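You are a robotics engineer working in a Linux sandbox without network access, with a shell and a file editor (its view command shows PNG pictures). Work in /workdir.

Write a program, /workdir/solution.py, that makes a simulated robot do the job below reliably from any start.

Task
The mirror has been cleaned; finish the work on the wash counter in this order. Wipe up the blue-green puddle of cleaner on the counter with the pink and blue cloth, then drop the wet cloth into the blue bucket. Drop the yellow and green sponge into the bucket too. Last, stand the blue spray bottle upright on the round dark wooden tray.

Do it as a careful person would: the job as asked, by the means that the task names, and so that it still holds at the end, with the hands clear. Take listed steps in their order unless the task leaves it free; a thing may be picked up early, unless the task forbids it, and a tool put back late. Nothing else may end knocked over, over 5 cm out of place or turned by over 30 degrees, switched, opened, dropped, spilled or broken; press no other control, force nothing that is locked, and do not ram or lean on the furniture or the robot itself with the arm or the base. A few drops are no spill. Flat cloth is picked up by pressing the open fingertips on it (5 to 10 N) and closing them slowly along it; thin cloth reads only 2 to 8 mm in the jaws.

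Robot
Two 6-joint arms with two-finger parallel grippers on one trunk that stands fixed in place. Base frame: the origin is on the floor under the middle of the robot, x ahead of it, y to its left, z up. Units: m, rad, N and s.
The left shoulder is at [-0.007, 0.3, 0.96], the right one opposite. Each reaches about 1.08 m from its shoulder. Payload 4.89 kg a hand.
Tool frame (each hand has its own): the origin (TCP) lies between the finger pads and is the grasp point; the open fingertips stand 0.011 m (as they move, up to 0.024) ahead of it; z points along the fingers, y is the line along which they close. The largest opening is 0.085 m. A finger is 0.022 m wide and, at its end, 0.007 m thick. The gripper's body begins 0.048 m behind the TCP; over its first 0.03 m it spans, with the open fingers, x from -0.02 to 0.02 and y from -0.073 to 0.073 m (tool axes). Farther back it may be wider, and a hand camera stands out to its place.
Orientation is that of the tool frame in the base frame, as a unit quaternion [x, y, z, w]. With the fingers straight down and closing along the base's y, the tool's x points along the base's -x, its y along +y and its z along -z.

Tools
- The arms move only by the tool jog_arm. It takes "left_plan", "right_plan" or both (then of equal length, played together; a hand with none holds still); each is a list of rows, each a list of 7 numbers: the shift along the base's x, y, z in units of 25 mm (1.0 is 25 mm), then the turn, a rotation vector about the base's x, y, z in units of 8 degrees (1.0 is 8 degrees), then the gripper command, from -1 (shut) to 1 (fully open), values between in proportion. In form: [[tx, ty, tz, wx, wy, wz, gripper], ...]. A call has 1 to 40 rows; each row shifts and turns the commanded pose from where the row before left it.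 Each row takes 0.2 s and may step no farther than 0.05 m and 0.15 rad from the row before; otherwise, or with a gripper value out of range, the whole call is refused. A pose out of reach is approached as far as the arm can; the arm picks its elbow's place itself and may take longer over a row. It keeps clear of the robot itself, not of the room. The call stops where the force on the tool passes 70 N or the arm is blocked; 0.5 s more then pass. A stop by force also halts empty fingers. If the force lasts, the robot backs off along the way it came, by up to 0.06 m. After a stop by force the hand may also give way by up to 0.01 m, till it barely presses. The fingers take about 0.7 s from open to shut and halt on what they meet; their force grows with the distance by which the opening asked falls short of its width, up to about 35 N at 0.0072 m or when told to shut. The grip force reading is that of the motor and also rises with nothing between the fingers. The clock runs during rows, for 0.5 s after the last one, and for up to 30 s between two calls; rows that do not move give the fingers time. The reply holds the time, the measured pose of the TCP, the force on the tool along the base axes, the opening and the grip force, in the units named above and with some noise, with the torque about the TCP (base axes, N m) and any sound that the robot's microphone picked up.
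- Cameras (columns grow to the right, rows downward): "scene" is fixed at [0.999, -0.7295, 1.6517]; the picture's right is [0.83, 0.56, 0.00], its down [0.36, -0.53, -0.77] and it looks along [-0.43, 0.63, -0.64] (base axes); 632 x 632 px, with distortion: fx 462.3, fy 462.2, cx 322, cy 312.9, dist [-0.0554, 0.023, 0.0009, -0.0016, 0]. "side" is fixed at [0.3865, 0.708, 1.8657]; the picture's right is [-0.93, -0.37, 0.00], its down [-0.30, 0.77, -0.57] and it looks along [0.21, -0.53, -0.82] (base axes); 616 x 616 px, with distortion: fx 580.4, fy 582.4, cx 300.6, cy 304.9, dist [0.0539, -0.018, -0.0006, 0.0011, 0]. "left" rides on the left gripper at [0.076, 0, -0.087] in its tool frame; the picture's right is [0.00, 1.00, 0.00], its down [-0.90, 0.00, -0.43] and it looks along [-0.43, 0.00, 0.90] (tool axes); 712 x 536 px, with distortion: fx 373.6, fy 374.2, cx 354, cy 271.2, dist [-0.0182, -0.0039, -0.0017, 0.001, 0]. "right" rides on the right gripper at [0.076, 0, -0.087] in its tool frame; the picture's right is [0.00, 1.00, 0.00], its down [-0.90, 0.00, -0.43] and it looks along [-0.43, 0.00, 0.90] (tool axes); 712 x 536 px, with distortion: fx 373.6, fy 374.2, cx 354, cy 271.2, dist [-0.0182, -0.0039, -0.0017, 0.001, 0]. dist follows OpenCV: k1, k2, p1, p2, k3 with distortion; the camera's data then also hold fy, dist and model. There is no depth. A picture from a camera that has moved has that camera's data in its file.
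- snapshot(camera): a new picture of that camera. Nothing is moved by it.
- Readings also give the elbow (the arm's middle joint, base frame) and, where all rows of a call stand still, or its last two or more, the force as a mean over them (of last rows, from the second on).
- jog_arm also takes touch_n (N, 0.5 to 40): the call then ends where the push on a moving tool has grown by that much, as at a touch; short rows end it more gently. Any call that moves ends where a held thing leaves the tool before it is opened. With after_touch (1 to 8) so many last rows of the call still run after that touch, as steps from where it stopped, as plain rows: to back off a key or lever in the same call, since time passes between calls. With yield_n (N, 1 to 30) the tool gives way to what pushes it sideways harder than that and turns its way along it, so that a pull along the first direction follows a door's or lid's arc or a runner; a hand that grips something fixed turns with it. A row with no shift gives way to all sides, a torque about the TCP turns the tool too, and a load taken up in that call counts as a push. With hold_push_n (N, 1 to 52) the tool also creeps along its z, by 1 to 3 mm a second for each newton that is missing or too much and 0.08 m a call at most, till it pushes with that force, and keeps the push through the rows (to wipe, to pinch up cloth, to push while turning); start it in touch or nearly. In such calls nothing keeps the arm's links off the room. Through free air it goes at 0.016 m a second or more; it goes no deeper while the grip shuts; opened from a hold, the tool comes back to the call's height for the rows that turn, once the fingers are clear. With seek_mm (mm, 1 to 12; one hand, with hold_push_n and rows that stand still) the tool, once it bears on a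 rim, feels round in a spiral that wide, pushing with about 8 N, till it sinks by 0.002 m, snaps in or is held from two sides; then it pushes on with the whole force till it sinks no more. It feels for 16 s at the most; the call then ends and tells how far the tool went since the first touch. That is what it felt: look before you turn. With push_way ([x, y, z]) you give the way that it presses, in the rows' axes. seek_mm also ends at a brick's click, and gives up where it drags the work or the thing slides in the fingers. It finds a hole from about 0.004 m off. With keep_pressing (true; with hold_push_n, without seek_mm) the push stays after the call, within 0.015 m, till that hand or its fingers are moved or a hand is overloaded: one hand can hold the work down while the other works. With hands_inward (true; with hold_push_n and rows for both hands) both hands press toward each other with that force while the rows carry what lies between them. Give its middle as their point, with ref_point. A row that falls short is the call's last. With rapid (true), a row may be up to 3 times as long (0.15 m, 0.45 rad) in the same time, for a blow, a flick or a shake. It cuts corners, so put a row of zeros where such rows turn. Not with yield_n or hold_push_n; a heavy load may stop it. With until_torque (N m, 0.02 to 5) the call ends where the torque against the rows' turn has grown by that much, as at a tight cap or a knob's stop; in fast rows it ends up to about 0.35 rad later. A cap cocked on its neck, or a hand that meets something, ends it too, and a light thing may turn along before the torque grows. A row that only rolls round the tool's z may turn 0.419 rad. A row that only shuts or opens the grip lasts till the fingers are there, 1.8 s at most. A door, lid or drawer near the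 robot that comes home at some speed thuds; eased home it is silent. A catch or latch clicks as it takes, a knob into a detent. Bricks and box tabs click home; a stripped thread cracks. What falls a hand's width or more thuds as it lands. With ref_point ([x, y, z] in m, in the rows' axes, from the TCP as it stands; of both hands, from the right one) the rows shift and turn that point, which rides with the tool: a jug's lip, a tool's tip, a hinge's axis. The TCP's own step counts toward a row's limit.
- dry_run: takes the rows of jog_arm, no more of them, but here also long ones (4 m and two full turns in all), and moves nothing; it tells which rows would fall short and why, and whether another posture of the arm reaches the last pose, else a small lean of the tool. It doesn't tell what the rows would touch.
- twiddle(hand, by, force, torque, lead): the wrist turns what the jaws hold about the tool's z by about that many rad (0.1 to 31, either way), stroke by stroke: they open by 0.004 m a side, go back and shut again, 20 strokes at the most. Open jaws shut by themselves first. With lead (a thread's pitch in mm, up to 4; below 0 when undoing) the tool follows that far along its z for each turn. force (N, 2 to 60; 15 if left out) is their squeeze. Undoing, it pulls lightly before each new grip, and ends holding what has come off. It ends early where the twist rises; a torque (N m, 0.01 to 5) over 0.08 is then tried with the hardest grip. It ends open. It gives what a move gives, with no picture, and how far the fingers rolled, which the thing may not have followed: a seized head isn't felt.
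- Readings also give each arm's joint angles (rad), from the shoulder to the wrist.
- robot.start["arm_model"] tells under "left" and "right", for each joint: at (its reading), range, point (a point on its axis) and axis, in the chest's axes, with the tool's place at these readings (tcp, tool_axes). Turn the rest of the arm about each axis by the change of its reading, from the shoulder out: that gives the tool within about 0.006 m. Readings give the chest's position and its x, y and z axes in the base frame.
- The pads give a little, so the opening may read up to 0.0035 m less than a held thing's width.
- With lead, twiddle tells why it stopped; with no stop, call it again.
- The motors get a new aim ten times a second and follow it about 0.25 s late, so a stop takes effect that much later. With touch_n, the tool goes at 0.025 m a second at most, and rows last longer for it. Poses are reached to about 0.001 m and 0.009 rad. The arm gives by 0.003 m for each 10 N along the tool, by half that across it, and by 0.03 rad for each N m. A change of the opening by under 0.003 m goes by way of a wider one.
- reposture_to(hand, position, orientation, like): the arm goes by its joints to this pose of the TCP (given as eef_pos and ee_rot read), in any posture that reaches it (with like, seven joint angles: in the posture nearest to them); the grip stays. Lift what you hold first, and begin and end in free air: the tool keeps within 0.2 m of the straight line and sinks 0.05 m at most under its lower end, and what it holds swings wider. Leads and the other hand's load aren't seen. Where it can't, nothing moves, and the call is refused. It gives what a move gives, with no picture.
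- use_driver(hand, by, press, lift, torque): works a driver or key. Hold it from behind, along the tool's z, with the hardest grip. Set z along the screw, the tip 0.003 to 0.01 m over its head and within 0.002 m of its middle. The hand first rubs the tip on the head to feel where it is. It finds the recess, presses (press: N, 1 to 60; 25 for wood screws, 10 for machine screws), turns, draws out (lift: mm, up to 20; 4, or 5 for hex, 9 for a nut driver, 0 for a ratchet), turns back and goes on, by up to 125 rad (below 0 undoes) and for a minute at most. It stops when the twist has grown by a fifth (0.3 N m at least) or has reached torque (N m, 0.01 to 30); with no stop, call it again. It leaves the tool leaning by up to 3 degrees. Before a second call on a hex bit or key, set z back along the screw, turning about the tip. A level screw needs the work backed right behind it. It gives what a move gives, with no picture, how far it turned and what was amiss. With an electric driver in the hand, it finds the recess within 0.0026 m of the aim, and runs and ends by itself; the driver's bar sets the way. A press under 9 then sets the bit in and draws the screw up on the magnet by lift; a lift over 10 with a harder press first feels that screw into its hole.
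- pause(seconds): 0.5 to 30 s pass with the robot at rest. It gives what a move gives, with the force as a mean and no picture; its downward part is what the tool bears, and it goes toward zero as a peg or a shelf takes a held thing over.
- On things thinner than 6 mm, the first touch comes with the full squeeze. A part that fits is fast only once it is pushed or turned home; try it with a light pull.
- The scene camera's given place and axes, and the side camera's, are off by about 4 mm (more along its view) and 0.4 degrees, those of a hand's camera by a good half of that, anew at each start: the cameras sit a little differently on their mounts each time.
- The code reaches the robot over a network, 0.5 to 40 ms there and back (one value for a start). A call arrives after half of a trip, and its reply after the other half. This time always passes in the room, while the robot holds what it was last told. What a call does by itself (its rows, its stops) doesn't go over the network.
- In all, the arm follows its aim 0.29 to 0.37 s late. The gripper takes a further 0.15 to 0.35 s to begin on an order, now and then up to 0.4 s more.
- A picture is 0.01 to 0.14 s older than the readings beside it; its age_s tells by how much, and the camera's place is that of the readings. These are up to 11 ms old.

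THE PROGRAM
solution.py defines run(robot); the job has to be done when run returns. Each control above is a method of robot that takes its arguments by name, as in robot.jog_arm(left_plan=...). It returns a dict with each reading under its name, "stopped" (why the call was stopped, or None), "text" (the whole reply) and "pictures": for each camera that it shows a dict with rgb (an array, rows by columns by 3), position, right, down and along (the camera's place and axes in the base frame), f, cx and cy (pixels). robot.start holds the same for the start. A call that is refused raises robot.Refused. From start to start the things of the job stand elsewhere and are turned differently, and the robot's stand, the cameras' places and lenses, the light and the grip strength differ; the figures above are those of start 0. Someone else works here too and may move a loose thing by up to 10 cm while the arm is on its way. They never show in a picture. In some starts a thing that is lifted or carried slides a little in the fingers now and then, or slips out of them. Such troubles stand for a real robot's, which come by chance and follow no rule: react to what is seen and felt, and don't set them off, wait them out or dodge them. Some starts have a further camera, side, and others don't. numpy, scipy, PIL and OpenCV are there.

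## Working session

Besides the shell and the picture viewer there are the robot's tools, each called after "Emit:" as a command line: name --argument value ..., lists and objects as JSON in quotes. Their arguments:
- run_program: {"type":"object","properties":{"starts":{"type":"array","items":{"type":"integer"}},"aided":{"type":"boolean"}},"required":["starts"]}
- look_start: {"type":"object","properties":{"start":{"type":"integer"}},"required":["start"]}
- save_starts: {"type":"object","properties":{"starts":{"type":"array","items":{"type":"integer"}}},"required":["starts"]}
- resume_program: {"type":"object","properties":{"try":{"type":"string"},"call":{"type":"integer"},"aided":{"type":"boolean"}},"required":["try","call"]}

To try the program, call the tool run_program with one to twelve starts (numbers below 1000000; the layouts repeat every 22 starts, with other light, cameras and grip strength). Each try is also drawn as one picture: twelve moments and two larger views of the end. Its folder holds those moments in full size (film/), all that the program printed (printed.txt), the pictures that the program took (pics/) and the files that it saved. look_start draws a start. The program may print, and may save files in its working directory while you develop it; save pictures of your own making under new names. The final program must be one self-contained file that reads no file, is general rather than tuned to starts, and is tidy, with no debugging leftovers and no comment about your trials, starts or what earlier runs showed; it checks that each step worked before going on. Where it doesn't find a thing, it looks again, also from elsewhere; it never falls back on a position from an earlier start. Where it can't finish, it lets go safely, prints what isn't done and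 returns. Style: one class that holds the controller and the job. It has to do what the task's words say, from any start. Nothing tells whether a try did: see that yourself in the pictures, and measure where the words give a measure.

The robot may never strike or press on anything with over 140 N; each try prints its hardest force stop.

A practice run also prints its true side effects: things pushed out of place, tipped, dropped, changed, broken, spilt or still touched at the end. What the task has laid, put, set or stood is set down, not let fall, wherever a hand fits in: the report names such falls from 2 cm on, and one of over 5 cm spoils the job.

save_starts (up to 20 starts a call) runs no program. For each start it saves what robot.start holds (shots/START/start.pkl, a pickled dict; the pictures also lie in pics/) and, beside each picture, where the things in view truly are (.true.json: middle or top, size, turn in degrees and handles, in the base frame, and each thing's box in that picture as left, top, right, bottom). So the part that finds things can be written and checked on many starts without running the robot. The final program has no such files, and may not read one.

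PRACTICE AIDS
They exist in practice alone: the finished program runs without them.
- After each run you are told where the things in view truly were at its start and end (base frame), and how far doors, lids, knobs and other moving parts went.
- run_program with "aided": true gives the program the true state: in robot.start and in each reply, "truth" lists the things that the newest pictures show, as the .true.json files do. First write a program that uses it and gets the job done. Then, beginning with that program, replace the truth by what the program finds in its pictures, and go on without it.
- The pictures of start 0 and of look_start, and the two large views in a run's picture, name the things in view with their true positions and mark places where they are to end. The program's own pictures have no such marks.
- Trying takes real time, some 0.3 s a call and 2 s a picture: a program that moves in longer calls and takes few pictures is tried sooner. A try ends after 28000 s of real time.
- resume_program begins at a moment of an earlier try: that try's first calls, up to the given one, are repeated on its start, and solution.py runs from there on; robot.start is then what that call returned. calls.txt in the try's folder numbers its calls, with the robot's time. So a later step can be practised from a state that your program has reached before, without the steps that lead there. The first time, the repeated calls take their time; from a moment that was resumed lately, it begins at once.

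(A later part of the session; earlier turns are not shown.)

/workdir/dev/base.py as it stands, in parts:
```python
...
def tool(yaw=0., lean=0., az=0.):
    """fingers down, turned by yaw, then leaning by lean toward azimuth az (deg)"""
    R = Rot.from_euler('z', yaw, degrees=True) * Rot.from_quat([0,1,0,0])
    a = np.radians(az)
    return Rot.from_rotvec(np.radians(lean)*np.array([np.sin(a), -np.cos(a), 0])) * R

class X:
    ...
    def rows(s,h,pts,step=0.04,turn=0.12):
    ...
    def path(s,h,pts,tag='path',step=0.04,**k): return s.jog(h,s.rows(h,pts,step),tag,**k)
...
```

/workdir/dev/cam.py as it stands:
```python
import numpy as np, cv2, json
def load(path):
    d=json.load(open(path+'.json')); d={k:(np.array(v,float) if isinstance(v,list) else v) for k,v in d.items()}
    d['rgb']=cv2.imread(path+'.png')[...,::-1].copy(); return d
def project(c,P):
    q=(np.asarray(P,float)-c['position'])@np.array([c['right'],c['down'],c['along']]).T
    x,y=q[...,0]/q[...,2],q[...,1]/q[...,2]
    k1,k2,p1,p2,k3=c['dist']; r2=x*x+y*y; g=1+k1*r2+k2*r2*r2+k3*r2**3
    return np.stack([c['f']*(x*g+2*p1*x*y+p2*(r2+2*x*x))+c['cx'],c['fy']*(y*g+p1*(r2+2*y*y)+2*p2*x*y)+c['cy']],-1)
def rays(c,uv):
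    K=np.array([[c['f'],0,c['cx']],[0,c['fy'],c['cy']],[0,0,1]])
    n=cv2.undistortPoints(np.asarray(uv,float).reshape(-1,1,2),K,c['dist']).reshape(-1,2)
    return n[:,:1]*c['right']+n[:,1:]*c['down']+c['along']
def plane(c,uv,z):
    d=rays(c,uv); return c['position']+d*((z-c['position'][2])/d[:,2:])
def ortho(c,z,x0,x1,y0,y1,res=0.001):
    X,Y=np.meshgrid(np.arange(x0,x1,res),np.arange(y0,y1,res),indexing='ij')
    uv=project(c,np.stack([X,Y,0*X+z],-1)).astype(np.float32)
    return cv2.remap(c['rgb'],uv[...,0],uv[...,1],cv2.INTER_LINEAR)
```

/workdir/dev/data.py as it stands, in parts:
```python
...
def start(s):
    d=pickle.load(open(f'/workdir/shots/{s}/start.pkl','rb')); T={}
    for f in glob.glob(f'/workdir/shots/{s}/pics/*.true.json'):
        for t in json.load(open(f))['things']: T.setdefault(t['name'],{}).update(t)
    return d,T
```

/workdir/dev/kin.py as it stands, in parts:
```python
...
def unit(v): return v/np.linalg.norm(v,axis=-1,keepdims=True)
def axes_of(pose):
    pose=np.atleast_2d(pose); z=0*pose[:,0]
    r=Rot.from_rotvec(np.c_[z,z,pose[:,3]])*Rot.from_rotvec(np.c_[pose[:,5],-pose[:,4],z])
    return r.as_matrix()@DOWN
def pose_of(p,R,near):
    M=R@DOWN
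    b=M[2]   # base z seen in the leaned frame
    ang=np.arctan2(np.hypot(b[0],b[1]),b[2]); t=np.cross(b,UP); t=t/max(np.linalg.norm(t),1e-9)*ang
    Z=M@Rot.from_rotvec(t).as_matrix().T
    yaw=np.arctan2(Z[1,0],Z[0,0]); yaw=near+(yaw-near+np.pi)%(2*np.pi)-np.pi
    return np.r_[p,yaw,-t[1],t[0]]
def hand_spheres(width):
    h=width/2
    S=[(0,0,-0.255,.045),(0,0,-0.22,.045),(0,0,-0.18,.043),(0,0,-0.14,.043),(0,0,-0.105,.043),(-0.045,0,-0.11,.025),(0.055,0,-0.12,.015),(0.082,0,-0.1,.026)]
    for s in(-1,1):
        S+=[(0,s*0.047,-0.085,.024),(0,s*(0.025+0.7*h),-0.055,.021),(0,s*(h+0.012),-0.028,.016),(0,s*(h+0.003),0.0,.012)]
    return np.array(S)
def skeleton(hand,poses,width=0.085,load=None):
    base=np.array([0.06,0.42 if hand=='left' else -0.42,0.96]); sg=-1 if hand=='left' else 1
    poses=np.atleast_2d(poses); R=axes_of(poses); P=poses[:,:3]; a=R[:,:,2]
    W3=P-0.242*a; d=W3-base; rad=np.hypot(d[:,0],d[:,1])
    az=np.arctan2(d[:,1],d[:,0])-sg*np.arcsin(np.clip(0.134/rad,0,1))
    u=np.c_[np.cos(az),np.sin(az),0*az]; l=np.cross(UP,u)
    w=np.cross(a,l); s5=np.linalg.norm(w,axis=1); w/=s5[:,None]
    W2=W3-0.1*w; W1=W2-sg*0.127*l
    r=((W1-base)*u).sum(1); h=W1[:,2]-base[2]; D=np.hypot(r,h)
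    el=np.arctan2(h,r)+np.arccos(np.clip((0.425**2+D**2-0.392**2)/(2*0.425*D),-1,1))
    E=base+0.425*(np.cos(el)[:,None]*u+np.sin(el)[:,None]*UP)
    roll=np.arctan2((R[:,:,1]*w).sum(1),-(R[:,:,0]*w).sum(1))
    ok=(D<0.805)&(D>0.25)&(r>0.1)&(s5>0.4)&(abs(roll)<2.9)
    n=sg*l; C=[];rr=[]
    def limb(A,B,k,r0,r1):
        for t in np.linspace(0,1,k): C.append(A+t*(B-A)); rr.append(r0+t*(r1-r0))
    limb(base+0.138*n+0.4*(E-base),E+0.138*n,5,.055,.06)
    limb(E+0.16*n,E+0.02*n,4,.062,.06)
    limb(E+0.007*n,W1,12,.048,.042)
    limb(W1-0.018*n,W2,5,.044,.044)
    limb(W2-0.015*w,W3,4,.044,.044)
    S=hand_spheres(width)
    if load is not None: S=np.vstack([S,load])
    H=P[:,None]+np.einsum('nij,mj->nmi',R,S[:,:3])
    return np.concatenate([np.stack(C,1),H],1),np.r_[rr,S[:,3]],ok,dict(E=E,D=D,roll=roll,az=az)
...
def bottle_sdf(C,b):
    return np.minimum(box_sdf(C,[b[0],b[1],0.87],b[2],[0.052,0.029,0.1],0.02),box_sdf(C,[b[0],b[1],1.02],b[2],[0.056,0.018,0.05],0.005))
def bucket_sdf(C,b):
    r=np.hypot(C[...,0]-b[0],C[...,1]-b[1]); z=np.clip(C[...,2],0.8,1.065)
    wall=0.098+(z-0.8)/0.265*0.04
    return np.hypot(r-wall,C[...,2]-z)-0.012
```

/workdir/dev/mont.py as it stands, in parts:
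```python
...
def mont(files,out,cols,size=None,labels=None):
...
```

```bash
cd /workdir; cat > dev/per.py <<'E'
import numpy as np, cv2
from cam import project, rays
from kin import *
COUNTER=0.8
def view_of(pic, balls):
    rgb=cv2.GaussianBlur(pic['rgb'],(0,0),0.8).astype(np.float32)
    L=np.log(rgb+4); a,b,v=L[...,0]-L[...,1],L[...,2]-L[...,1],L[...,1]
    H,W=a.shape
    gv,gu=np.mgrid[2:H:4,2:W:4]; d=unit(rays(pic,np.stack([gu,gv],-1))).reshape(*gu.shape,3)
    C,r=balls; q=C-pic['position']; n2=(q*q).sum(1); keep=n2>(r+0.005)**2
    t=d@q[keep].T; hid=((t>0)&(n2[keep]-t*t<r[keep]**2)).any(-1)
    P=pic['position']+d*((COUNTER-pic['position'][2])/np.minimum(d[...,2:],-1e-6))
    s=np.stack([a,b,v],-1)[gv,gu]
    on=~hid&(P[...,0]>0.5)&(P[...,0]<1.1)&(P[...,1]>-0.3)&(P[...,1]<0.6)&(s[...,1]<-0.2)&(s[...,0]>-0.1)&(s[...,2]>3.3)
    ref=np.median(s[on],0)
    a,b,v=a-ref[0],b-ref[1],v-ref[2]
    M=dict(blue=(b>0.6)&(a<-0.22), teal=(a<-0.55)&(b>0.12)&(b<0.6), green=(a<-0.35)&(b<0.12), white=(abs(a+0.085)<0.07)&(abs(b-0.29)<0.1)&(v>-0.3),
      pink=(a>0.03)&(b>0.2)&(v>-0.95), dark=(v<-0.9)&(a>-0.15), wet=(a<-0.15)&(a>-0.38)&(b>0.02)&(b<0.3)&(v>-1.0), counter=(abs(a)<0.12)&(b<0.15)&(v>-0.9))
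    hidden=cv2.resize(hid.astype(np.uint8),(W,H),interpolation=cv2.INTER_NEAREST)>0
    return dict(pic,masks=M,hidden=hidden,abv=(a,b,v))
def bottle_model():
    parts={'blue':[], 'body':[], 'teal':[], 'white':[]}
    ring=np.linspace(0,2*np.pi,14,endpoint=False)
    for z in np.r_[0.006,np.arange(0.025,0.205,0.016)]:
        hx=np.interp(z,[0.1,0.115,0.14,0.185],[0.052,0.049,0.036,0.0135]); hy=np.interp(z,[0.1,0.14,0.185],[0.028,0.023,0.0135])
        parts['blue' if z>0.1 else 'body']+= [(hx*np.cos(t),hy*np.sin(t),z) for t in ring]
    parts['teal']+=[(0.016*np.cos(t),0.016*np.sin(t),z) for t in ring for z in(0.212,0.224)]
    parts['teal']+=[(x,y,z) for x in(-0.057,-0.052,-0.047) for y in(-0.006,0,0.006) for z in(0.254,0.26,0.266)]
    parts['teal']+=[(x,y,z) for x,z in((-0.036,0.238),(-0.04,0.226),(-0.042,0.214),(-0.042,0.204)) for y in(-0.004,0.004)]
    parts['white']+=[(x,y,z) for x in np.linspace(-0.042,0.026,9) for y in(-0.011,0.011) for z in(0.247,0.258,0.268)]
    parts['white']+=[(0.035,y,z) for y in(-0.009,0.009) for z in(0.234,0.246)]
    return {k:np.array(v) for k,v in parts.items()}
def evidence(view,good,fair=(),gain=0.3):
    M=view['masks']; e=np.full(view['hidden'].shape,-1,np.float32)
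    for k in fair: e[M[k]]=0
    for k in good: e[M[k]]=gain
    e[view['hidden']]=0
    return cv2.GaussianBlur(e,(0,0),1.0)
def sample(view,img,P):
    uv=project(view,P).astype(np.float32)
    q=(P-view['position']); uv[(q@view['along'])<0.55*np.linalg.norm(q,axis=-1)]=-9
    return cv2.remap(img,uv[...,0],uv[...,1],cv2.INTER_LINEAR)
def place(pts,poses):
    c,s=np.cos(poses[:,2:3]),np.sin(poses[:,2:3])
    return np.stack([poses[:,:1]+c*pts[:,0]-s*pts[:,1],poses[:,1:2]+s*pts[:,0]+c*pts[:,1],COUNTER+pts[:,2]+0*c],-1)
def scorer(views,parts):
    terms=[(v,evidence(v,g,f),p) for v in views for p,g,f in parts]
    return lambda poses,thin=1: sum(sample(v,e,place(p[::thin],poses)).mean(1) for v,e,p in terms)/len(terms)/0.3
def climb(score,seeds,spread,rng,rounds=7,n=80):
    best=seeds[np.argmax(score(seeds))]
    for k in range(rounds):
        c=best+rng.normal(size=(n,len(best)))*np.array(spread)*0.65**k; c[0]=best; s=score(c); best=c[s.argmax()]
    return best,s.max()
def grid(step,yaws=(0,)):
    return np.stack(np.meshgrid(np.arange(0.4,1.1,step),np.arange(-0.5,0.62,step),yaws),-1).reshape(-1,3)
def find_bottle(views,rng):
    m=bottle_model()
    sc=scorer(views,[(m['blue'],['blue'],['white','teal']),(m['body'],['blue','white','teal'],[]),(m['teal'],['teal'],['white','blue']),(m['white'],['white'],['teal'])])
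    ax=lambda a,b:np.c_[np.zeros((5,2)),np.linspace(a,b,5)]
    co=scorer(views,[(ax(0.02,0.19),['blue','white','teal'],[]),(ax(0.11,0.19),['blue'],['white','teal']),(ax(0.21,0.225),['teal'],['white']),(ax(0.245,0.268),['white'],['teal'])])
    g=grid(0.008); top=g[np.argsort(-co(g))[:30]]
    seeds=np.array([[x,y,t] for x,y,_ in top for t in np.arange(0,6.28,np.pi/12)])
    b,s=climb(lambda p:sc(p,3),seeds,(0.006,0.006,0.2),rng,4)
    return max((climb(sc,(b+[0,0,t])[None],(0.003,0.003,0.1),rng) for t in(0,np.pi)),key=lambda x:x[1])
def circle(r,z,n=36):
    t=np.linspace(0,2*np.pi,n,endpoint=False); return np.c_[r*np.cos(t),r*np.sin(t),z+0*t]
def find_bucket(views,rng):
    pts=np.vstack([circle(0.092+z/0.265*0.036,z) for z in(0.008,0.07,0.14,0.2,0.262)])
    sc=scorer(views,[(pts,['blue'],[])]); g=grid(0.025)
    return climb(sc,g[np.argsort(-sc(g,5))[:20]],(0.015,0.015,0),rng)
def find_tray(views,rng):
    sc=scorer(views,[(np.vstack([circle(0.143,0.028),circle(0.12,0.015)]),['dark'],['pink','blue','teal'])]); g=grid(0.02)
    return climb(sc,g[np.argsort(-sc(g,3))[:20]],(0.012,0.012,0),rng)
def find_sponge(views,rng):
    top=np.array([(x,y,0.031) for x in np.linspace(-0.042,0.042,9) for y in np.linspace(-0.027,0.027,7)])
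    sc=scorer(views,[(top,['green'],['blue','white','teal'])]); g=grid(0.015)
    top=g[np.argsort(-sc(g,4))[:20]]
    seeds=np.array([[x,y,t] for x,y,_ in top for t in np.arange(0,3.14,np.pi/12)])
    return climb(sc,seeds,(0.006,0.006,0.15),rng)
def flat_map(views,good,bad,z,res=0.002):
    P=np.stack(np.meshgrid(np.arange(0.4,1.15,res),np.arange(-0.5,0.62,res),[z],indexing='ij'),-1)[:,:,0]
    tot=0
    for v in views:
        e=np.zeros(v['hidden'].shape,np.float32)
        for k in bad: e[v['masks'][k]]=-1
        for k in good: e[v['masks'][k]]=1
        e[v['hidden']]=0; tot=tot+sample(v,e,P)
    return P,tot
def blob(P,m,k=5):
    m=cv2.morphologyEx(m.astype(np.uint8),cv2.MORPH_OPEN,np.ones((k,k),np.uint8))
    n,l,st,_=cv2.connectedComponentsWithStats(m)
    return P[l==1+st[1:,4].argmax()] if n>1 else None
E
cat > dev/t_per.py <<'E'
import sys,time,pickle; sys.path.insert(0,'dev')
from per import *; from data import *; from mont import mont
rng=np.random.default_rng(0); np.set_printoptions(precision=3,suppress=True,linewidth=170)
W={};ims=[]
for s in range(40):
    d,T=start(s); t0=time.time()
    sk=[skeleton(h,pose_of(np.array(d[h+'_eef_pos']),Rot.from_quat(d[h+'_ee_rot']).as_matrix(),0)) for h in('left','right')]
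    balls=(np.vstack([k[0][0] for k in sk]),np.r_[sk[0][1],sk[1][1]])
    V=[view_of(d['pictures'][c],balls) for c in('right','left')]
    b,sb=find_bottle(V,rng); k,sk_=find_bucket(V,rng); t,st=find_tray(V,rng); sp,ss=find_sponge(V,rng)
    pud=blob(*(lambda P,m:(P,m>0.5))(*flat_map(V,['wet'],['counter'],0.8)))
    tb=T['glass cleaner spray']; c=np.array(T['sponge']['corners']); e=c[1]-c[0] if np.linalg.norm(c[1]-c[0])>np.linalg.norm(c[2]-c[1]) else c[2]-c[1]
    w=lambda a,p=360:round((a+p/2)%p-p/2)
    mm=lambda a,b:((a[:2]-b[:2])*1000).round()
    print(s,'bot',mm(b,tb['centre']),w(np.degrees(b[2])-tb['yaw']),'%.2f'%sb,'buck',mm(k,T['bucket']['centre']),'%.2f'%sk_,'tray',mm(t,T['round tray']['top']),'%.2f'%st,'spo',mm(sp,T['sponge']['centre']),w(np.degrees(sp[2]-np.arctan2(e[1],e[0])),180),'%.2f'%ss,'pud',pud.mean(0)[:2],len(pud)*4,'%.1fs'%(time.time()-t0))
    W[s]=dict(bottle=np.r_[tb['centre'][:2],np.radians(tb['yaw'])],bucket=T['bucket']['centre'][:2],tray=T['round tray']['top'][:2],sponge=np.r_[T['sponge']['centre'][:2],np.arctan2(e[1],e[0])],puddle=pud,cloth=T['cleaning cloth'])
    if s in(0,9,19):
      for v in V:
        im=np.zeros_like(v['rgb'])
        for k,col in dict(counter=(60,120,140),dark=(60,60,60),blue=(255,0,0),teal=(255,255,0),green=(0,200,0),white=(255,255,255),pink=(180,130,255),wet=(0,0,255)).items(): im[v['masks'][k]]=col
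        im[v['hidden']]=im[v['hidden']]//2+np.array([60,0,60],np.uint8)
        ims.append(im)
mont(ims,'view/a.png',3,(534,402))
pickle.dump(W,open('dev/worlds.pkl','wb'))
E
python3 dev/t_per.py
```

```text
0 bot [ 193. -207.] 7 0.36 buck [120. 157.] 0.18 tray [-1. -4.] 0.46 spo [  3. -32.] 4 0.51 pud [ 0.681 -0.102] 7172 0.8s
1 bot [-49. 605.] -113 0.34 buck [15. 29.] 0.39 tray [-2. -8.] 0.28 spo [418. 380.] 63 0.00 pud [ 0.632 -0.051] 6928 0.6s
2 bot [  97. -129.] 89 0.32 buck [75. 88.] 0.24 tray [-2. -2.] 0.28 spo [-1.  1.] 0 0.68 pud [ 0.629 -0.1  ] 7132 0.8s
3 bot [-28. 525.] -74 0.48 buck [ 9. 13.] 0.72 tray [-72. 638.] 0.02 spo [ 427. -317.] 89 0.00 pud [ 0.629 -0.003] 7268 0.6s
4 bot [  41. -228.] 83 0.36 buck [11. 25.] 0.30 tray [-31. 773.] 0.03 spo [-5. -1.] 0 0.92 pud [ 0.627 -0.002] 7524 0.6s
5 bot [ 46. -35.] 42 0.26 buck [16. 17.] 0.56 tray [ 3. -1.] 0.66 spo [1. 0.] 0 0.89 pud [ 0.684 -0.05 ] 7320 0.7s
6 bot [  66. -104.] -51 0.37 buck [ 49. 114.] 0.27 tray [-206.  714.] 0.02 spo [453. 753.] -85 0.00 pud [ 0.629 -0.049] 7688 0.7s
7 bot [-275. -122.] -158 0.38 buck [14.  0.] 0.49 tray [-1. -3.] 0.53 spo [434. 557.] 45 0.00 pud [ 0.68  -0.101] 7456 0.7s
8 bot [  44. -210.] -107 0.40 buck [64. 66.] 0.44 tray [-11.  -1.] 0.41 spo [434. 780.] 58 0.00 pud [ 0.627 -0.053] 7300 0.7s
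9 bot [  5. 700.] 93 0.38 buck [4. 8.] 0.43 tray [-6. -2.] 0.54 spo [ -94. -209.] -86 0.00 pud [ 0.628 -0.05 ] 7448 0.6s
10 bot [ 56. -73.] -170 0.32 buck [ 1. 11.] 0.52 tray [4. 3.] 0.47 spo [479. 438.] -84 0.00 pud [ 0.684 -0.048] 7464 0.8s
11 bot [   7. -118.] -168 0.38 buck [ 8. 12.] 0.40 tray [113. 777.] 0.00 spo [0. 1.] 0 0.95 pud [ 0.632 -0.05 ] 7664 0.8s
12 bot [ 57. -69.] 53 0.34 buck [ 7. 12.] 0.49 tray [-6.  0.] 0.41 spo [-3.  2.] 0 0.91 pud [ 0.627 -0.049] 7476 0.7s
13 bot [ 131. -210.] -161 0.42 buck [59. 50.] 0.54 tray [-0.  1.] 0.47 spo [431. 493.] 85 0.00 pud [ 0.584 -0.053] 7440 0.7s
14 bot [ -6. 465.] 102 0.42 buck [16. 23.] 0.52 tray [-6. -2.] 0.09 spo [492. 578.] 61 0.00 pud [ 0.58  -0.102] 6784 0.7s
15 bot [  80. -231.] 4 0.38 buck [ 58. 101.] 0.20 tray [-11.   1.] 0.39 spo [311. 909.] 55 0.00 pud [ 0.675 -0.101] 7296 0.7s
16 bot [ 65. 637.] -8 0.34 buck [18. 17.] 0.35 tray [240. 855.] 0.13 spo [-3. -4.] -1 0.90 pud [ 0.678 -0.105] 7196 0.7s
17 bot [-274. -163.] 86 0.38 buck [ 26. 102.] 0.35 tray [-4.  0.] 0.29 spo [-1.  3.] 0 0.74 pud [ 0.628 -0.098] 7176 0.6s
18 bot [ 258. -109.] -65 0.38 buck [25. 51.] 0.29 tray [-1.  2.] 0.56 spo [2. 4.] 0 0.91 pud [0.632 0.002] 7272 0.7s
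19 bot [124. -77.] 47 0.34 buck [71. 30.] 0.29 tray [-1. -2.] 0.38 spo [ 82. 801.] -38 0.00 pud [ 0.58  -0.051] 7524 0.6s
20 bot [  76. -219.] -129 0.48 buck [ 5. 10.] 0.43 tray [-5. -3.] 0.58 spo [ -7. -41.] 0 0.43 pud [ 0.631 -0.001] 7188 0.6s
21 bot [-61. 694.] 121 0.30 buck [-1. -2.] 0.36 tray [-77. 751.] 0.04 spo [-1. -2.] 0 0.85 pud [ 0.63  -0.103] 7192 0.6s
22 bot [-169.  -70.] 126 0.38 buck [53. 83.] 0.16 tray [ 4. -2.] 0.58 spo [  2. -36.] -1 0.64 pud [ 0.683 -0.103] 7612 0.6s
23 bot [  67. -167.] -21 0.35 buck [-0.  4.] 0.29 tray [-0. -3.] 0.40 spo [ 148. -340.] 63 0.00 pud [ 0.632 -0.047] 7008 0.8s
24 bot [  85. -136.] 64 0.33 buck [ 5. 14.] 0.29 tray [-6. -7.] 0.25 spo [-2. -2.] 0 0.91 pud [ 0.628 -0.104] 7236 0.6s
25 bot [ 159. -157.] 43 0.35 buck [ 9. 19.] 0.46 tray [-5. -2.] 0.17 spo [ 352. -302.] 89 0.00 pud [ 0.629 -0.001] 7540 0.6s
26 bot [  -3. -229.] -99 0.37 buck [-5.  2.] 0.40 tray [-1. -1.] 0.19 spo [-4. -1.] 0 0.92 pud [ 0.628 -0.001] 7580 0.7s
27 bot [ 45. 595.] 101 0.48 buck [3. 6.] 0.59 tray [-5. -2.] 0.52 spo [-5.  0.] 0 0.91 pud [ 0.676 -0.051] 7500 0.7s
28 bot [ 22. -54.] -76 0.29 buck [ 56. 124.] 0.29 tray [-8. -2.] 0.51 spo [408. 753.] -85 0.00 pud [ 0.626 -0.052] 7420 0.7s
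29 bot [-269.   15.] -21 0.44 buck [-5.  3.] 0.38 tray [-5.  2.] 0.34 spo [419. 842.] 45 0.00 pud [ 0.681 -0.1  ] 7068 0.6s
30 bot [  66. -206.] -103 0.34 buck [ 8. -1.] 0.57 tray [-0. -2.] 0.51 spo [479. 525.] 58 0.00 pud [ 0.631 -0.051] 7508 0.6s
31 bot [-39. 664.] -68 0.38 buck [ 8. 12.] 0.46 tray [ 1. -3.] 0.68 spo [ 431. -314.] -86 0.00 pud [ 0.632 -0.052] 7620 0.6s
32 bot [  8. -36.] 59 0.34 buck [-2.  7.] 0.42 tray [-4. -0.] 0.49 spo [479. 483.] -84 0.00 pud [ 0.678 -0.051] 7440 0.7s
33 bot [-59. 635.] 117 0.44 buck [4. 8.] 0.76 tray [ 3. -2.] 0.53 spo [ -7. -19.] 87 0.58 pud [ 0.632 -0.052] 7280 0.6s
34 bot [  4. 510.] 124 0.40 buck [1. 4.] 0.51 tray [-5. -3.] 0.40 spo [-1. -1.] 0 0.93 pud [ 0.629 -0.052] 7520 0.6s
35 bot [ 36. 518.] -98 0.42 buck [6. 5.] 0.61 tray [-3.  0.] 0.51 spo [536. 598.] 70 0.00 pud [ 0.58 -0.05] 7352 0.7s
36 bot [ 213. -193.] -95 0.35 buck [11. 14.] 0.45 tray [ 2. -6.] 0.12 spo [ 72. 518.] 61 0.00 pud [ 0.584 -0.103] 7424 0.8s
37 bot [-261. -115.] 135 0.38 buck [19. 34.] 0.24 tray [-0. -3.] 0.58 spo [356. 534.] 55 0.00 pud [ 0.681 -0.101] 7312 0.8s
38 bot [ 204. -136.] 75 0.36 buck [42. 65.] 0.22 tray [-4.  3.] 0.34 spo [-1.  1.] 1 0.83 pud [ 0.679 -0.098] 7124 0.8s
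39 bot [-58. 637.] 171 0.33 buck [14. 35.] 0.30 tray [-10.  -2.] 0.18 spo [-3.  3.] 0 0.77 pud [ 0.628 -0.101] 6848 0.7s
```

View /workdir/view/a.png

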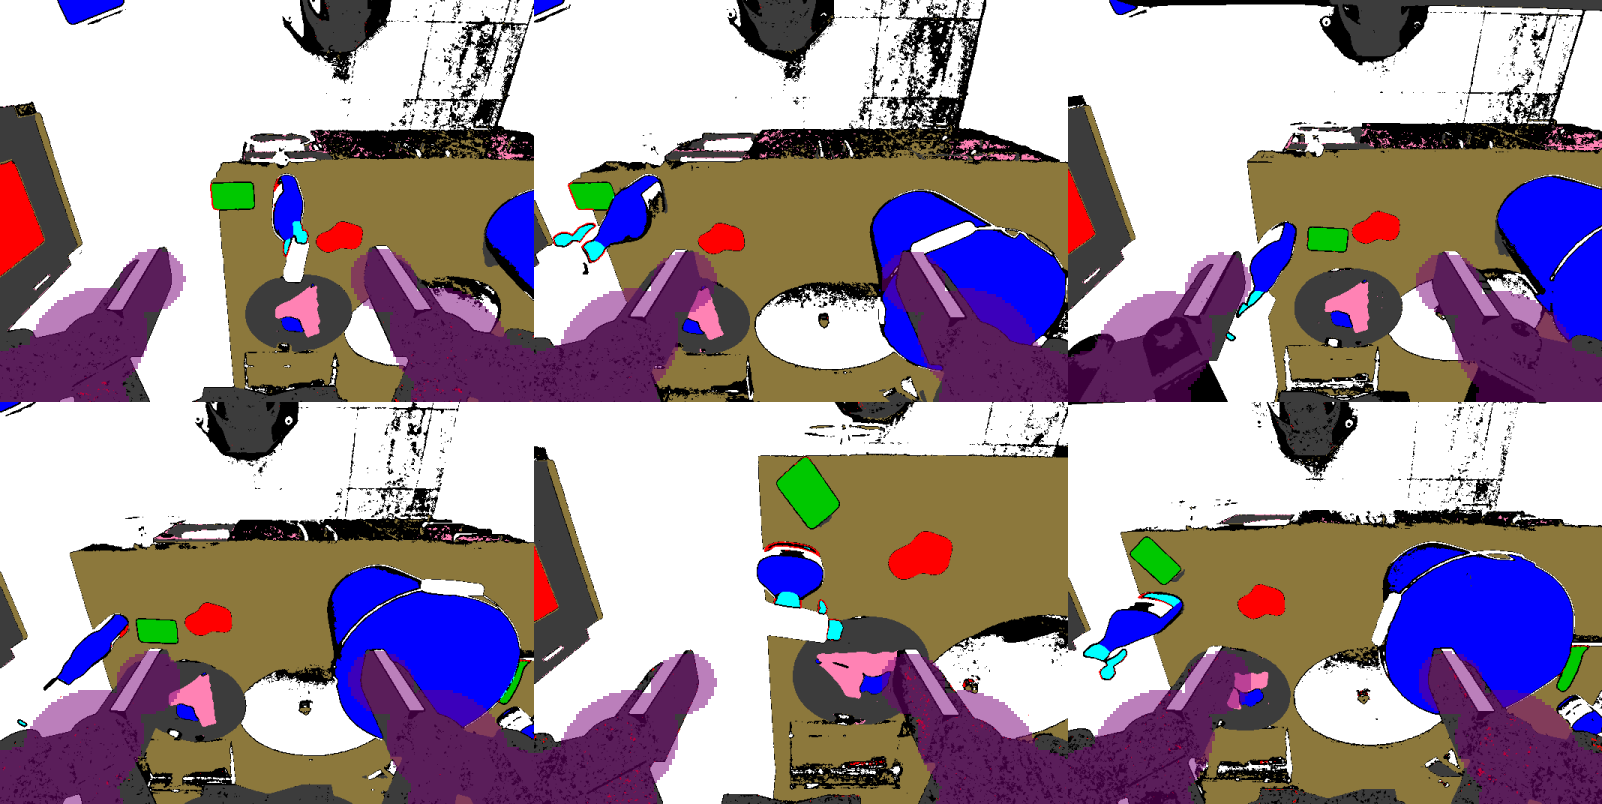

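```bash
cd /workdir; cat > dev/e4.py <<'E'
def run(robot):
    x=X(robot); x.rep=lambda *a:None
    L=x.rows('left',[([0.43,0.25,1.42],tool(-20,8,-20))]); Rr=x.rows('right',[([0.49,-0.17,1.42],tool(0,10,0))])
    n=max(len(L),len(Rr)); z=[0,0,0,0,0,0,1]
    x.st=robot.jog_arm(left_plan=L+[z]*(n-len(L)),right_plan=Rr+[z]*(n-len(Rr)))
    a=robot.snapshot(camera='right'); b=robot.snapshot(camera='left')
    b['pictures'].update(a['pictures'])
    pickle.dump(b,open('survey.pkl','wb'))
E
cat dev/base.py dev/e4.py > solution.py
```

```text
(no output)
```

Emit:
run_program --starts '[0,7,13,19]'

```text
start 0: the program ran to its end; ended at 2 s after 3 calls; force stops 0; side effects: none; picture: runs/006_start0/film.png
truly, at the start (base frame, m): cleaning cloth middle [0.92, -0.19, 0.817]; bucket middle [0.65, 0.365, 0.932], turned -62.0 degrees; sponge middle [0.552, -0.361, 0.816]; glass cleaner spray middle [0.562, -0.243, 0.935], turned -6.0 degrees; round tray top [0.92, -0.196, 0.805], turned -177.0 degrees; glass cleaner spray trigger middle [0.525, -0.239, 1.025], turned to -0.0 degrees (shut 0.0, open 20.0); bucket handle middle [0.533, 0.302, 1.038], turned to 93.0 degrees (shut 93.0, open -93.0)
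truly, at the end (base frame, m): cleaning cloth middle [0.92, -0.19, 0.817]; bucket middle [0.65, 0.365, 0.932], turned -62.0 degrees; sponge middle [0.552, -0.361, 0.816]; glass cleaner spray middle [0.562, -0.243, 0.935], turned -6.0 degrees; round tray top [0.92, -0.196, 0.805], turned -177.0 degrees; bucket handle middle [0.533, 0.302, 1.038], turned to 93.0 degrees (shut 93.0, open -93.0); glass cleaner spray trigger middle [0.525, -0.239, 1.025], turned to -0.0 degrees (shut 0.0, open 20.0)
truly, parts that move: glass cleaner spray trigger turns from 0 (shut) to 20 (open) degrees: -0 at the start, -0 to -0 on the way, -0 at the end; bucket handle turns from 93 (shut) to -93 (open) degrees: 93 at the start, 93 to 93 on the way, 93 at the end

start 7: the program ran to its end; ended at 2 s after 3 calls; force stops 0; side effects: none; picture: runs/006_start7/film.png
truly, at the start (base frame, m): cleaning cloth middle [0.908, -0.241, 0.817]; bucket middle [0.678, 0.173, 0.932], turned -148.0 degrees; sponge middle [0.551, -0.307, 0.816]; glass cleaner spray middle [0.672, -0.224, 0.935], turned 114.0 degrees; round tray top [0.909, -0.235, 0.805], turned -5.0 degrees; bucket handle middle [0.607, 0.285, 1.038], turned to 93.0 degrees (shut 93.0, open -93.0)
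truly, at the end (base frame, m): cleaning cloth middle [0.908, -0.241, 0.817]; bucket middle [0.678, 0.173, 0.932], turned -148.0 degrees; sponge middle [0.551, -0.307, 0.816]; glass cleaner spray middle [0.672, -0.224, 0.935], turned 114.0 degrees; round tray top [0.909, -0.235, 0.805], turned -5.0 degrees; bucket handle middle [0.607, 0.285, 1.038], turned to 93.0 degrees (shut 93.0, open -93.0); glass cleaner spray trigger middle [0.687, -0.258, 1.025], turned to -0.0 degrees (shut 0.0, open 20.0)
truly, parts that move: bucket handle turns from 93 (shut) to -93 (open) degrees: 93 at the start, 93 to 93 on the way, 93 at the end; glass cleaner spray trigger turns from 0 (shut) to 20 (open) degrees: -0 at the start, -0 to -0 on the way, -0 at the end

start 13: the program ran to its end; ended at 2 s after 3 calls; force stops 0; side effects: none; picture: runs/006_start13/film.png
truly, at the start (base frame, m): cleaning cloth middle [0.836, -0.146, 0.818]; bucket middle [0.589, 0.188, 0.932], turned -174.0 degrees; sponge middle [0.449, -0.273, 0.816]; glass cleaner spray middle [0.583, -0.168, 0.935], turned 152.0 degrees; round tray top [0.842, -0.145, 0.805], turned -90.0 degrees; glass cleaner spray trigger middle [0.616, -0.186, 1.025], turned to -0.0 degrees (shut 0.0, open 20.0); bucket handle middle [0.575, 0.32, 1.038], turned to 93.0 degrees (shut 93.0, open -93.0)
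truly, at the end (base frame, m): cleaning cloth middle [0.836, -0.146, 0.818]; bucket middle [0.589, 0.188, 0.932], turned -174.0 degrees; sponge middle [0.449, -0.273, 0.816]; glass cleaner spray middle [0.583, -0.168, 0.935], turned 152.0 degrees; round tray top [0.842, -0.145, 0.805], turned -90.0 degrees; glass cleaner spray trigger middle [0.616, -0.186, 1.025], turned to -0.0 degrees (shut 0.0, open 20.0); bucket handle middle [0.575, 0.32, 1.038], turned to 93.0 degrees (shut 93.0, open -93.0)
truly, parts that move: glass cleaner spray trigger turns from 0 (shut) to 20 (open) degrees: -0 at the start, -0 to -0 on the way, -0 at the end; bucket handle turns from 93 (shut) to -93 (open) degrees: 93 at the start, 93 to 93 on the way, 93 at the end

start 19: the program ran to its end; ended at 2 s after 3 calls; force stops 0; side effects: none; picture: runs/006_start19/film.png
truly, at the start (base frame, m): cleaning cloth middle [0.836, -0.145, 0.818]; bucket middle [0.536, 0.344, 0.932], turned -15.0 degrees; sponge middle [0.468, -0.266, 0.816]; glass cleaner spray middle [0.581, -0.293, 0.935], turned -97.0 degrees; round tray top [0.842, -0.145, 0.805], turned -90.0 degrees; glass cleaner spray trigger middle [0.586, -0.256, 1.025], turned to -0.0 degrees (shut 0.0, open 20.0); bucket handle middle [0.501, 0.216, 1.038], turned to 93.0 degrees (shut 93.0, open -93.0)
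truly, at the end (base frame, m): cleaning cloth middle [0.836, -0.145, 0.818]; bucket middle [0.536, 0.344, 0.932], turned -15.0 degrees; sponge middle [0.468, -0.266, 0.816]; glass cleaner spray middle [0.581, -0.293, 0.935], turned -97.0 degrees; round tray top [0.842, -0.145, 0.805], turned -90.0 degrees; bucket handle middle [0.501, 0.216, 1.038], turned to 93.0 degrees (shut 93.0, open -93.0); glass cleaner spray trigger middle [0.586, -0.256, 1.025], turned to -0.0 degrees (shut 0.0, open 20.0)
truly, parts that move: glass cleaner spray trigger turns from 0 (shut) to 20 (open) degrees: -0 at the start, -0 to -0 on the way, -0 at the end; bucket handle turns from 93 (shut) to -93 (open) degrees: 93 at the start, 93 to 93 on the way, 93 at the end
```

```bash
cd /workdir; ls runs/006_start0; python3 - <<'E'
import sys,glob,pickle; sys.path.insert(0,'dev')
from cam import *; from mont import *; from data import *; from per import circle
ims=[]
for cn in('right','left'):
  for s in (0,7,13,19):
    d=pickle.load(open(glob.glob(f'runs/006_start{s}/**/survey.pkl',recursive=True)[0],'rb')); _,T=start(s)
    c=d['pictures'][cn]; im=c['rgb'][...,::-1].copy()
    for P in (circle(0.092,0.8,60)+[*T['bucket']['centre'][:2],0],circle(0.132,1.065,60)+[*T['bucket']['centre'][:2],0],circle(0.151,0.83,60)+[*T['round tray']['top'][:2],0]):
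        for u in project(c,P): cv2.circle(im,tuple(u.round().astype(int)),1,(0,255,255),-1)
    ims.append(im)
mont(ims,'view/a.png',4,(480,361))
E
```

```text
calls.txt
film
film.png
pics
printed.txt
solution.py
survey.pkl
```

View /workdir/view/a.png

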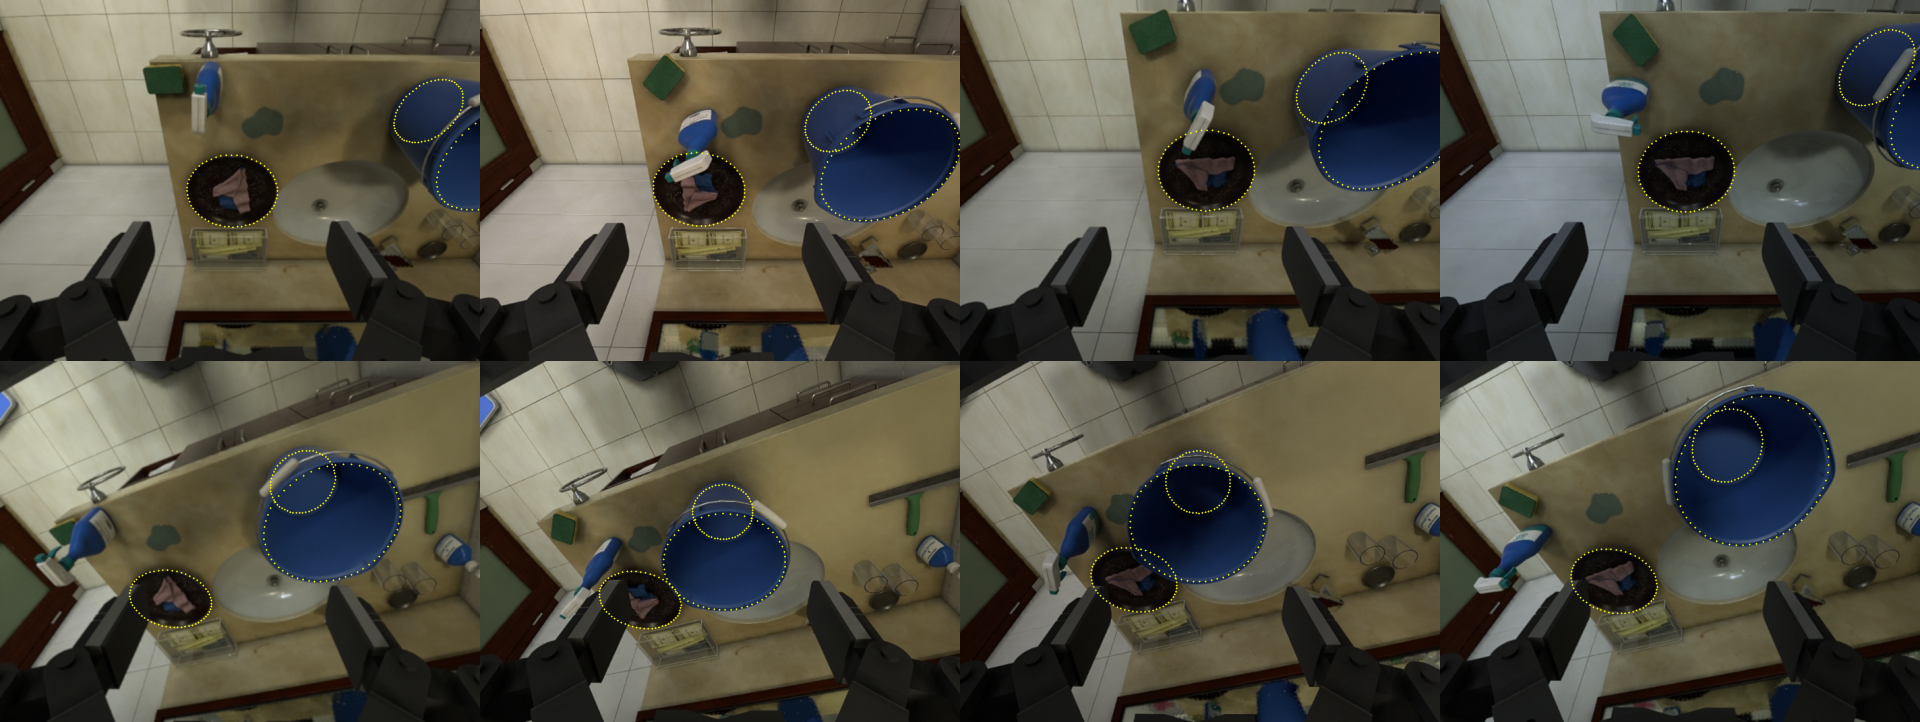

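```bash
cd /workdir; sed -i 's/limb(E+0.007\*n,W1,12,.048,.042)/limb(E+0.007*n,W1,12,.057,.057)/; s/limb(W1-0.018\*n,W2,5,.044,.044)/limb(W1-0.01*n,W2,5,.052,.05)/; s/limb(W2-0.015\*w,W3,4,.044,.044)/limb(W2-0.01*w,W3,4,.05,.05)/; s/(0,0,-0.255,.045),(0,0,-0.22,.045)/(0,0,-0.255,.05),(0,0,-0.22,.05)/' dev/kin.py
cat > dev/t_tight.py <<'E'
import sys,pickle; sys.path.insert(0,'dev')
from kin import *
W=pickle.load(open('dev/worlds.pkl','rb')); np.set_printoptions(precision=0,suppress=True,linewidth=170)
rad=np.radians
def clear(w,poses,width):
    C,r,ok,i=skeleton('right',poses,width)
    d=np.minimum(bottle_sdf(C,w['bottle']),bucket_sdf(C,w['bucket']))-r
    fl=C[...,2]-0.8-r; fl[:,r<0.0165]=1; fl=np.where(C[...,0]<0.35,1,fl)
    return np.where(ok,np.minimum(d.min(1),fl.min(1)+0.02),-1)
def best(w,pts,width,pit,side,yaws=range(-150,200,15),tag=''):
    O=np.array([(y,p,s) for y in yaws for p in pit for s in side],float)
    c=np.min([clear(w,np.c_[np.tile(p,(len(O),1)),rad(O)],width) for p in pts],0)
    lean=np.hypot(O[:,1],O[:,2]); out=[]
    for L in (15,30,45):
        cc=np.where(lean<=L,c,-2); k=cc.argmax(); out.append('%4d'%(max(cc[k],-0.099)*1000))
    return ' '.join(out)+' %s'%O[k]
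for s in range(22):
    w=W[s]; P=w['puddle'].mean(0); c=np.array(w['cloth']['centre'])
    gap=bottle_sdf(w['puddle']+[0,0,0.03],w['bottle']).min()
    a=best(w,[[c[0],c[1],z] for z in(0.825,0.9)],0.085,range(-45,46,5),[0])
    b=best(w,[[P[0]+dx,P[1]+dy,0.83] for dx in(-.03,.03) for dy in(-.03,.03)],0.01,range(-45,46,5),range(-45,46,15))
    sp=w['sponge']; y=np.degrees(sp[2])
    d=best(w,[[sp[0],sp[1],z] for z in(0.82,0.9)],0.085,range(-45,46,5),[0],[y+k*180 for k in(-2,-1,0,1,2)])
    print('%2d gap %3d | cloth'%(s,gap*1000),a,'| wipe',b,'| sponge',d)
E
python3 dev/t_tight.py
```

```text
 0 gap  93 | cloth   68   75   75 [-120.  -20.    0.] | wipe  -18    2   17 [120.  40.  15.] | sponge   49   68   68 [-269.   25.    0.]
 1 gap  86 | cloth   48   66   69 [-75. -35.   0.] | wipe  -27   13   49 [120. -45.   0.] | sponge   72   72   72 [297.  15.   0.]
 2 gap  99 | cloth   -5   19   48 [-90. -45.   0.] | wipe   11   54   68 [165. -40.   0.] | sponge   27   47   47 [-348.   25.    0.]
 3 gap  63 | cloth   40   71   71 [-75. -30.   0.] | wipe  -32    7   38 [165. -45.   0.] | sponge   61   61   61 [-89.   0.   0.]
 4 gap  16 | cloth   77   77   77 [-45. -15.   0.] | wipe    7   23   28 [-90.  20.  30.] | sponge   12   17   20 [-209.   45.    0.]
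 5 gap 161 | cloth  -18    2   27 [-90. -45.   0.] | wipe    3   19   30 [-60.  40.  15.] | sponge   24   24   24 [-341.   10.    0.]
 6 gap 146 | cloth    4   37   60 [-75. -45.   0.] | wipe   36   76   76 [ 90. -30.   0.] | sponge   14   14   54 [ 85. -45.   0.]
 7 gap  13 | cloth   74   74   74 [-60. -15.   0.] | wipe  -19    0   14 [-45.  40.  15.] | sponge   48   53   55 [-225.  -45.    0.]
 8 gap   9 | cloth   74   75   75 [-60. -20.   0.] | wipe   -2    3   21 [ 75.   0. -45.] | sponge   38   43   46 [-238.  -45.    0.]
 9 gap 137 | cloth  -28  -18   11 [-60.  45.   0.] | wipe   15   62   72 [150. -35.   0.] | sponge   -2   -2   27 [ 86. -45.   0.]
10 gap 143 | cloth  -32   -5   25 [-90. -45.   0.] | wipe   20   46   56 [180. -45.   0.] | sponge   47   61   61 [264.  25.   0.]
11 gap 125 | cloth  -27    1   33 [-75. -45.   0.] | wipe   17   46   56 [-15.  25.  30.] | sponge   67   70   70 [-347.   20.    0.]
12 gap 155 | cloth    7   16   31 [-90. -45.   0.] | wipe    0   12   36 [ 30.  30. -30.] | sponge   64   68   68 [539. -25.   0.]
13 gap  21 | cloth   77   77   77 [-45. -15.   0.] | wipe  -28   -9    3 [ 30.  25. -30.] | sponge   72   72   72 [-70. -15.   0.]
14 gap  56 | cloth   42   68   69 [-90. -35.   0.] | wipe  -12   26   41 [-45.  40.  15.] | sponge   14   19   22 [479. -45.   0.]
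15 gap  15 | cloth   77   77   77 [-60. -15.   0.] | wipe  -35  -24   -1 [-60.  30.  30.] | sponge   43   48   48 [-235.   30.    0.]
16 gap 128 | cloth   62   73   73 [-105.  -25.    0.] | wipe   -4   11   21 [-90.  45.   0.] | sponge   -1    0    3 [-348.   45.    0.]
17 gap  31 | cloth   59   73   73 [-75. -25.   0.] | wipe   16   37   37 [-75.  40.  15.] | sponge   45   50   52 [134. -45.   0.]
18 gap 145 | cloth   28   50   62 [-105.  -45.    0.] | wipe   -5   16   36 [-60.  40.  15.] | sponge   13   53   56 [191. -45.   0.]
19 gap 130 | cloth    5   13   32 [-75. -45.   0.] | wipe    8   49   71 [150. -40.   0.] | sponge   36   36   36 [-322.   15.    0.]
20 gap  15 | cloth   76   76   76 [-75. -15.   0.] | wipe  -29   -4   13 [-120.    0.   45.] | sponge   31   59   59 [-279.   30.    0.]
21 gap  54 | cloth   21   53   66 [-75. -40.   0.] | wipe   27   56   61 [-105.   10.   30.] | sponge   73   73   73 [-186.    0.    0.]
```

```bash
cd /workdir; cat > dev/t_tight2.py <<'E'
import sys,pickle; sys.path.insert(0,'dev')
from kin import *
W=pickle.load(open('dev/worlds.pkl','rb')); np.set_printoptions(precision=0,suppress=True,linewidth=170)
rad=np.radians; rng=np.random.default_rng(0)
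def clear(w,poses,width):
    C,r,ok,i=skeleton('right',poses,width)
    d=np.minimum(bottle_sdf(C,w['bottle']),bucket_sdf(C,w['bucket']))-r
    edge=w['puddle'].mean(0)[0]-0.18
    fl=np.hypot(np.maximum(C[...,2]-0.8,0),np.maximum(edge-C[...,0],0))-r; fl[:,r<0.0165]=1
    return np.where(ok,np.minimum(d.min(1),fl.min(1)+0.01),-1)
def best(w,pts,width,side):
    O=rng.uniform([-150,-60,-side],[200,60,side],(6000,3))
    c=np.min([clear(w,np.c_[np.tile(p,(len(O),1)),rad(O)],width) for p in pts],0)
    lean=np.hypot(O[:,1],O[:,2]); out=[]
    for L in (30,40,50,60):
        cc=np.where(lean<=L,c,-2); k=cc.argmax(); out.append('%4d'%(max(cc[k],-0.099)*1000))
    a=axes_of(np.r_[0,0,0,rad(O[k])])[0][:,2]
    return ' '.join(out)+' az %4d'%np.degrees(np.arctan2(a[1],a[0]))
for s in range(22):
    w=W[s]; P=w['puddle'].mean(0); c=np.array(w['cloth']['centre'])
    a=best(w,[[c[0],c[1],z] for z in(0.825,0.9)],0.085,0)
    b=best(w,[[P[0]+dx,P[1]+dy,0.83] for dx,dy in((-.025,0),(.025,0),(0,-.025),(0,.025))],0.01,60)
    print('%2d | cloth'%(s),a,'| wipe',b)
E
python3 dev/t_tight2.py
```

```text
 0 | cloth   67   67   67   67 az   61 | wipe    8   18   37   40 az  138
 1 | cloth   65   65   65   65 az  113 | wipe   20   49   58   58 az  -50
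 2 | cloth   19   38   51   51 az   86 | wipe   57   63   63   63 az   -3
 3 | cloth   63   63   63   63 az  101 | wipe   26   35   50   50 az   -4
 4 | cloth   68   68   68   68 az  163 | wipe   41   42   42   42 az  -23
 5 | cloth    3   19   33   38 az   79 | wipe   27   38   49   49 az  -39
 6 | cloth   38   53   55   55 az  101 | wipe   68   68   68   68 az  -53
 7 | cloth   68   68   68   68 az  133 | wipe   11   18   27   29 az  -18
 8 | cloth   67   67   67   67 az  123 | wipe   19   27   30   30 az  -15
 9 | cloth  -19    1   22   32 az  -63 | wipe   68   68   68   68 az  -36
10 | cloth   -5   14   34   40 az   82 | wipe   60   61   61   61 az    6
11 | cloth    1   25   40   44 az   99 | wipe   54   62   62   62 az   42
12 | cloth   15   26   36   40 az   95 | wipe   33   43   48   48 az   -6
13 | cloth   68   68   68   68 az  157 | wipe   -3   10   18   21 az  -12
14 | cloth   62   62   62   62 az  101 | wipe   31   43   52   52 az  -32
15 | cloth   68   68   68   68 az  150 | wipe  -10   -2   12   21 az  -21
16 | cloth   66   66   66   66 az   83 | wipe   15   23   39   45 az  -57
17 | cloth   66   66   66   66 az  116 | wipe   54   55   55   55 az  -46
18 | cloth   50   58   58   58 az   85 | wipe   24   40   54   54 az  -39
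19 | cloth   14   25   38   41 az  102 | wipe   61   63   63   63 az  -38
20 | cloth   67   67   67   67 az  106 | wipe    2   15   28   30 az  -18
21 | cloth   53   60   60   60 az  109 | wipe   62   62   62   62 az   -9
```

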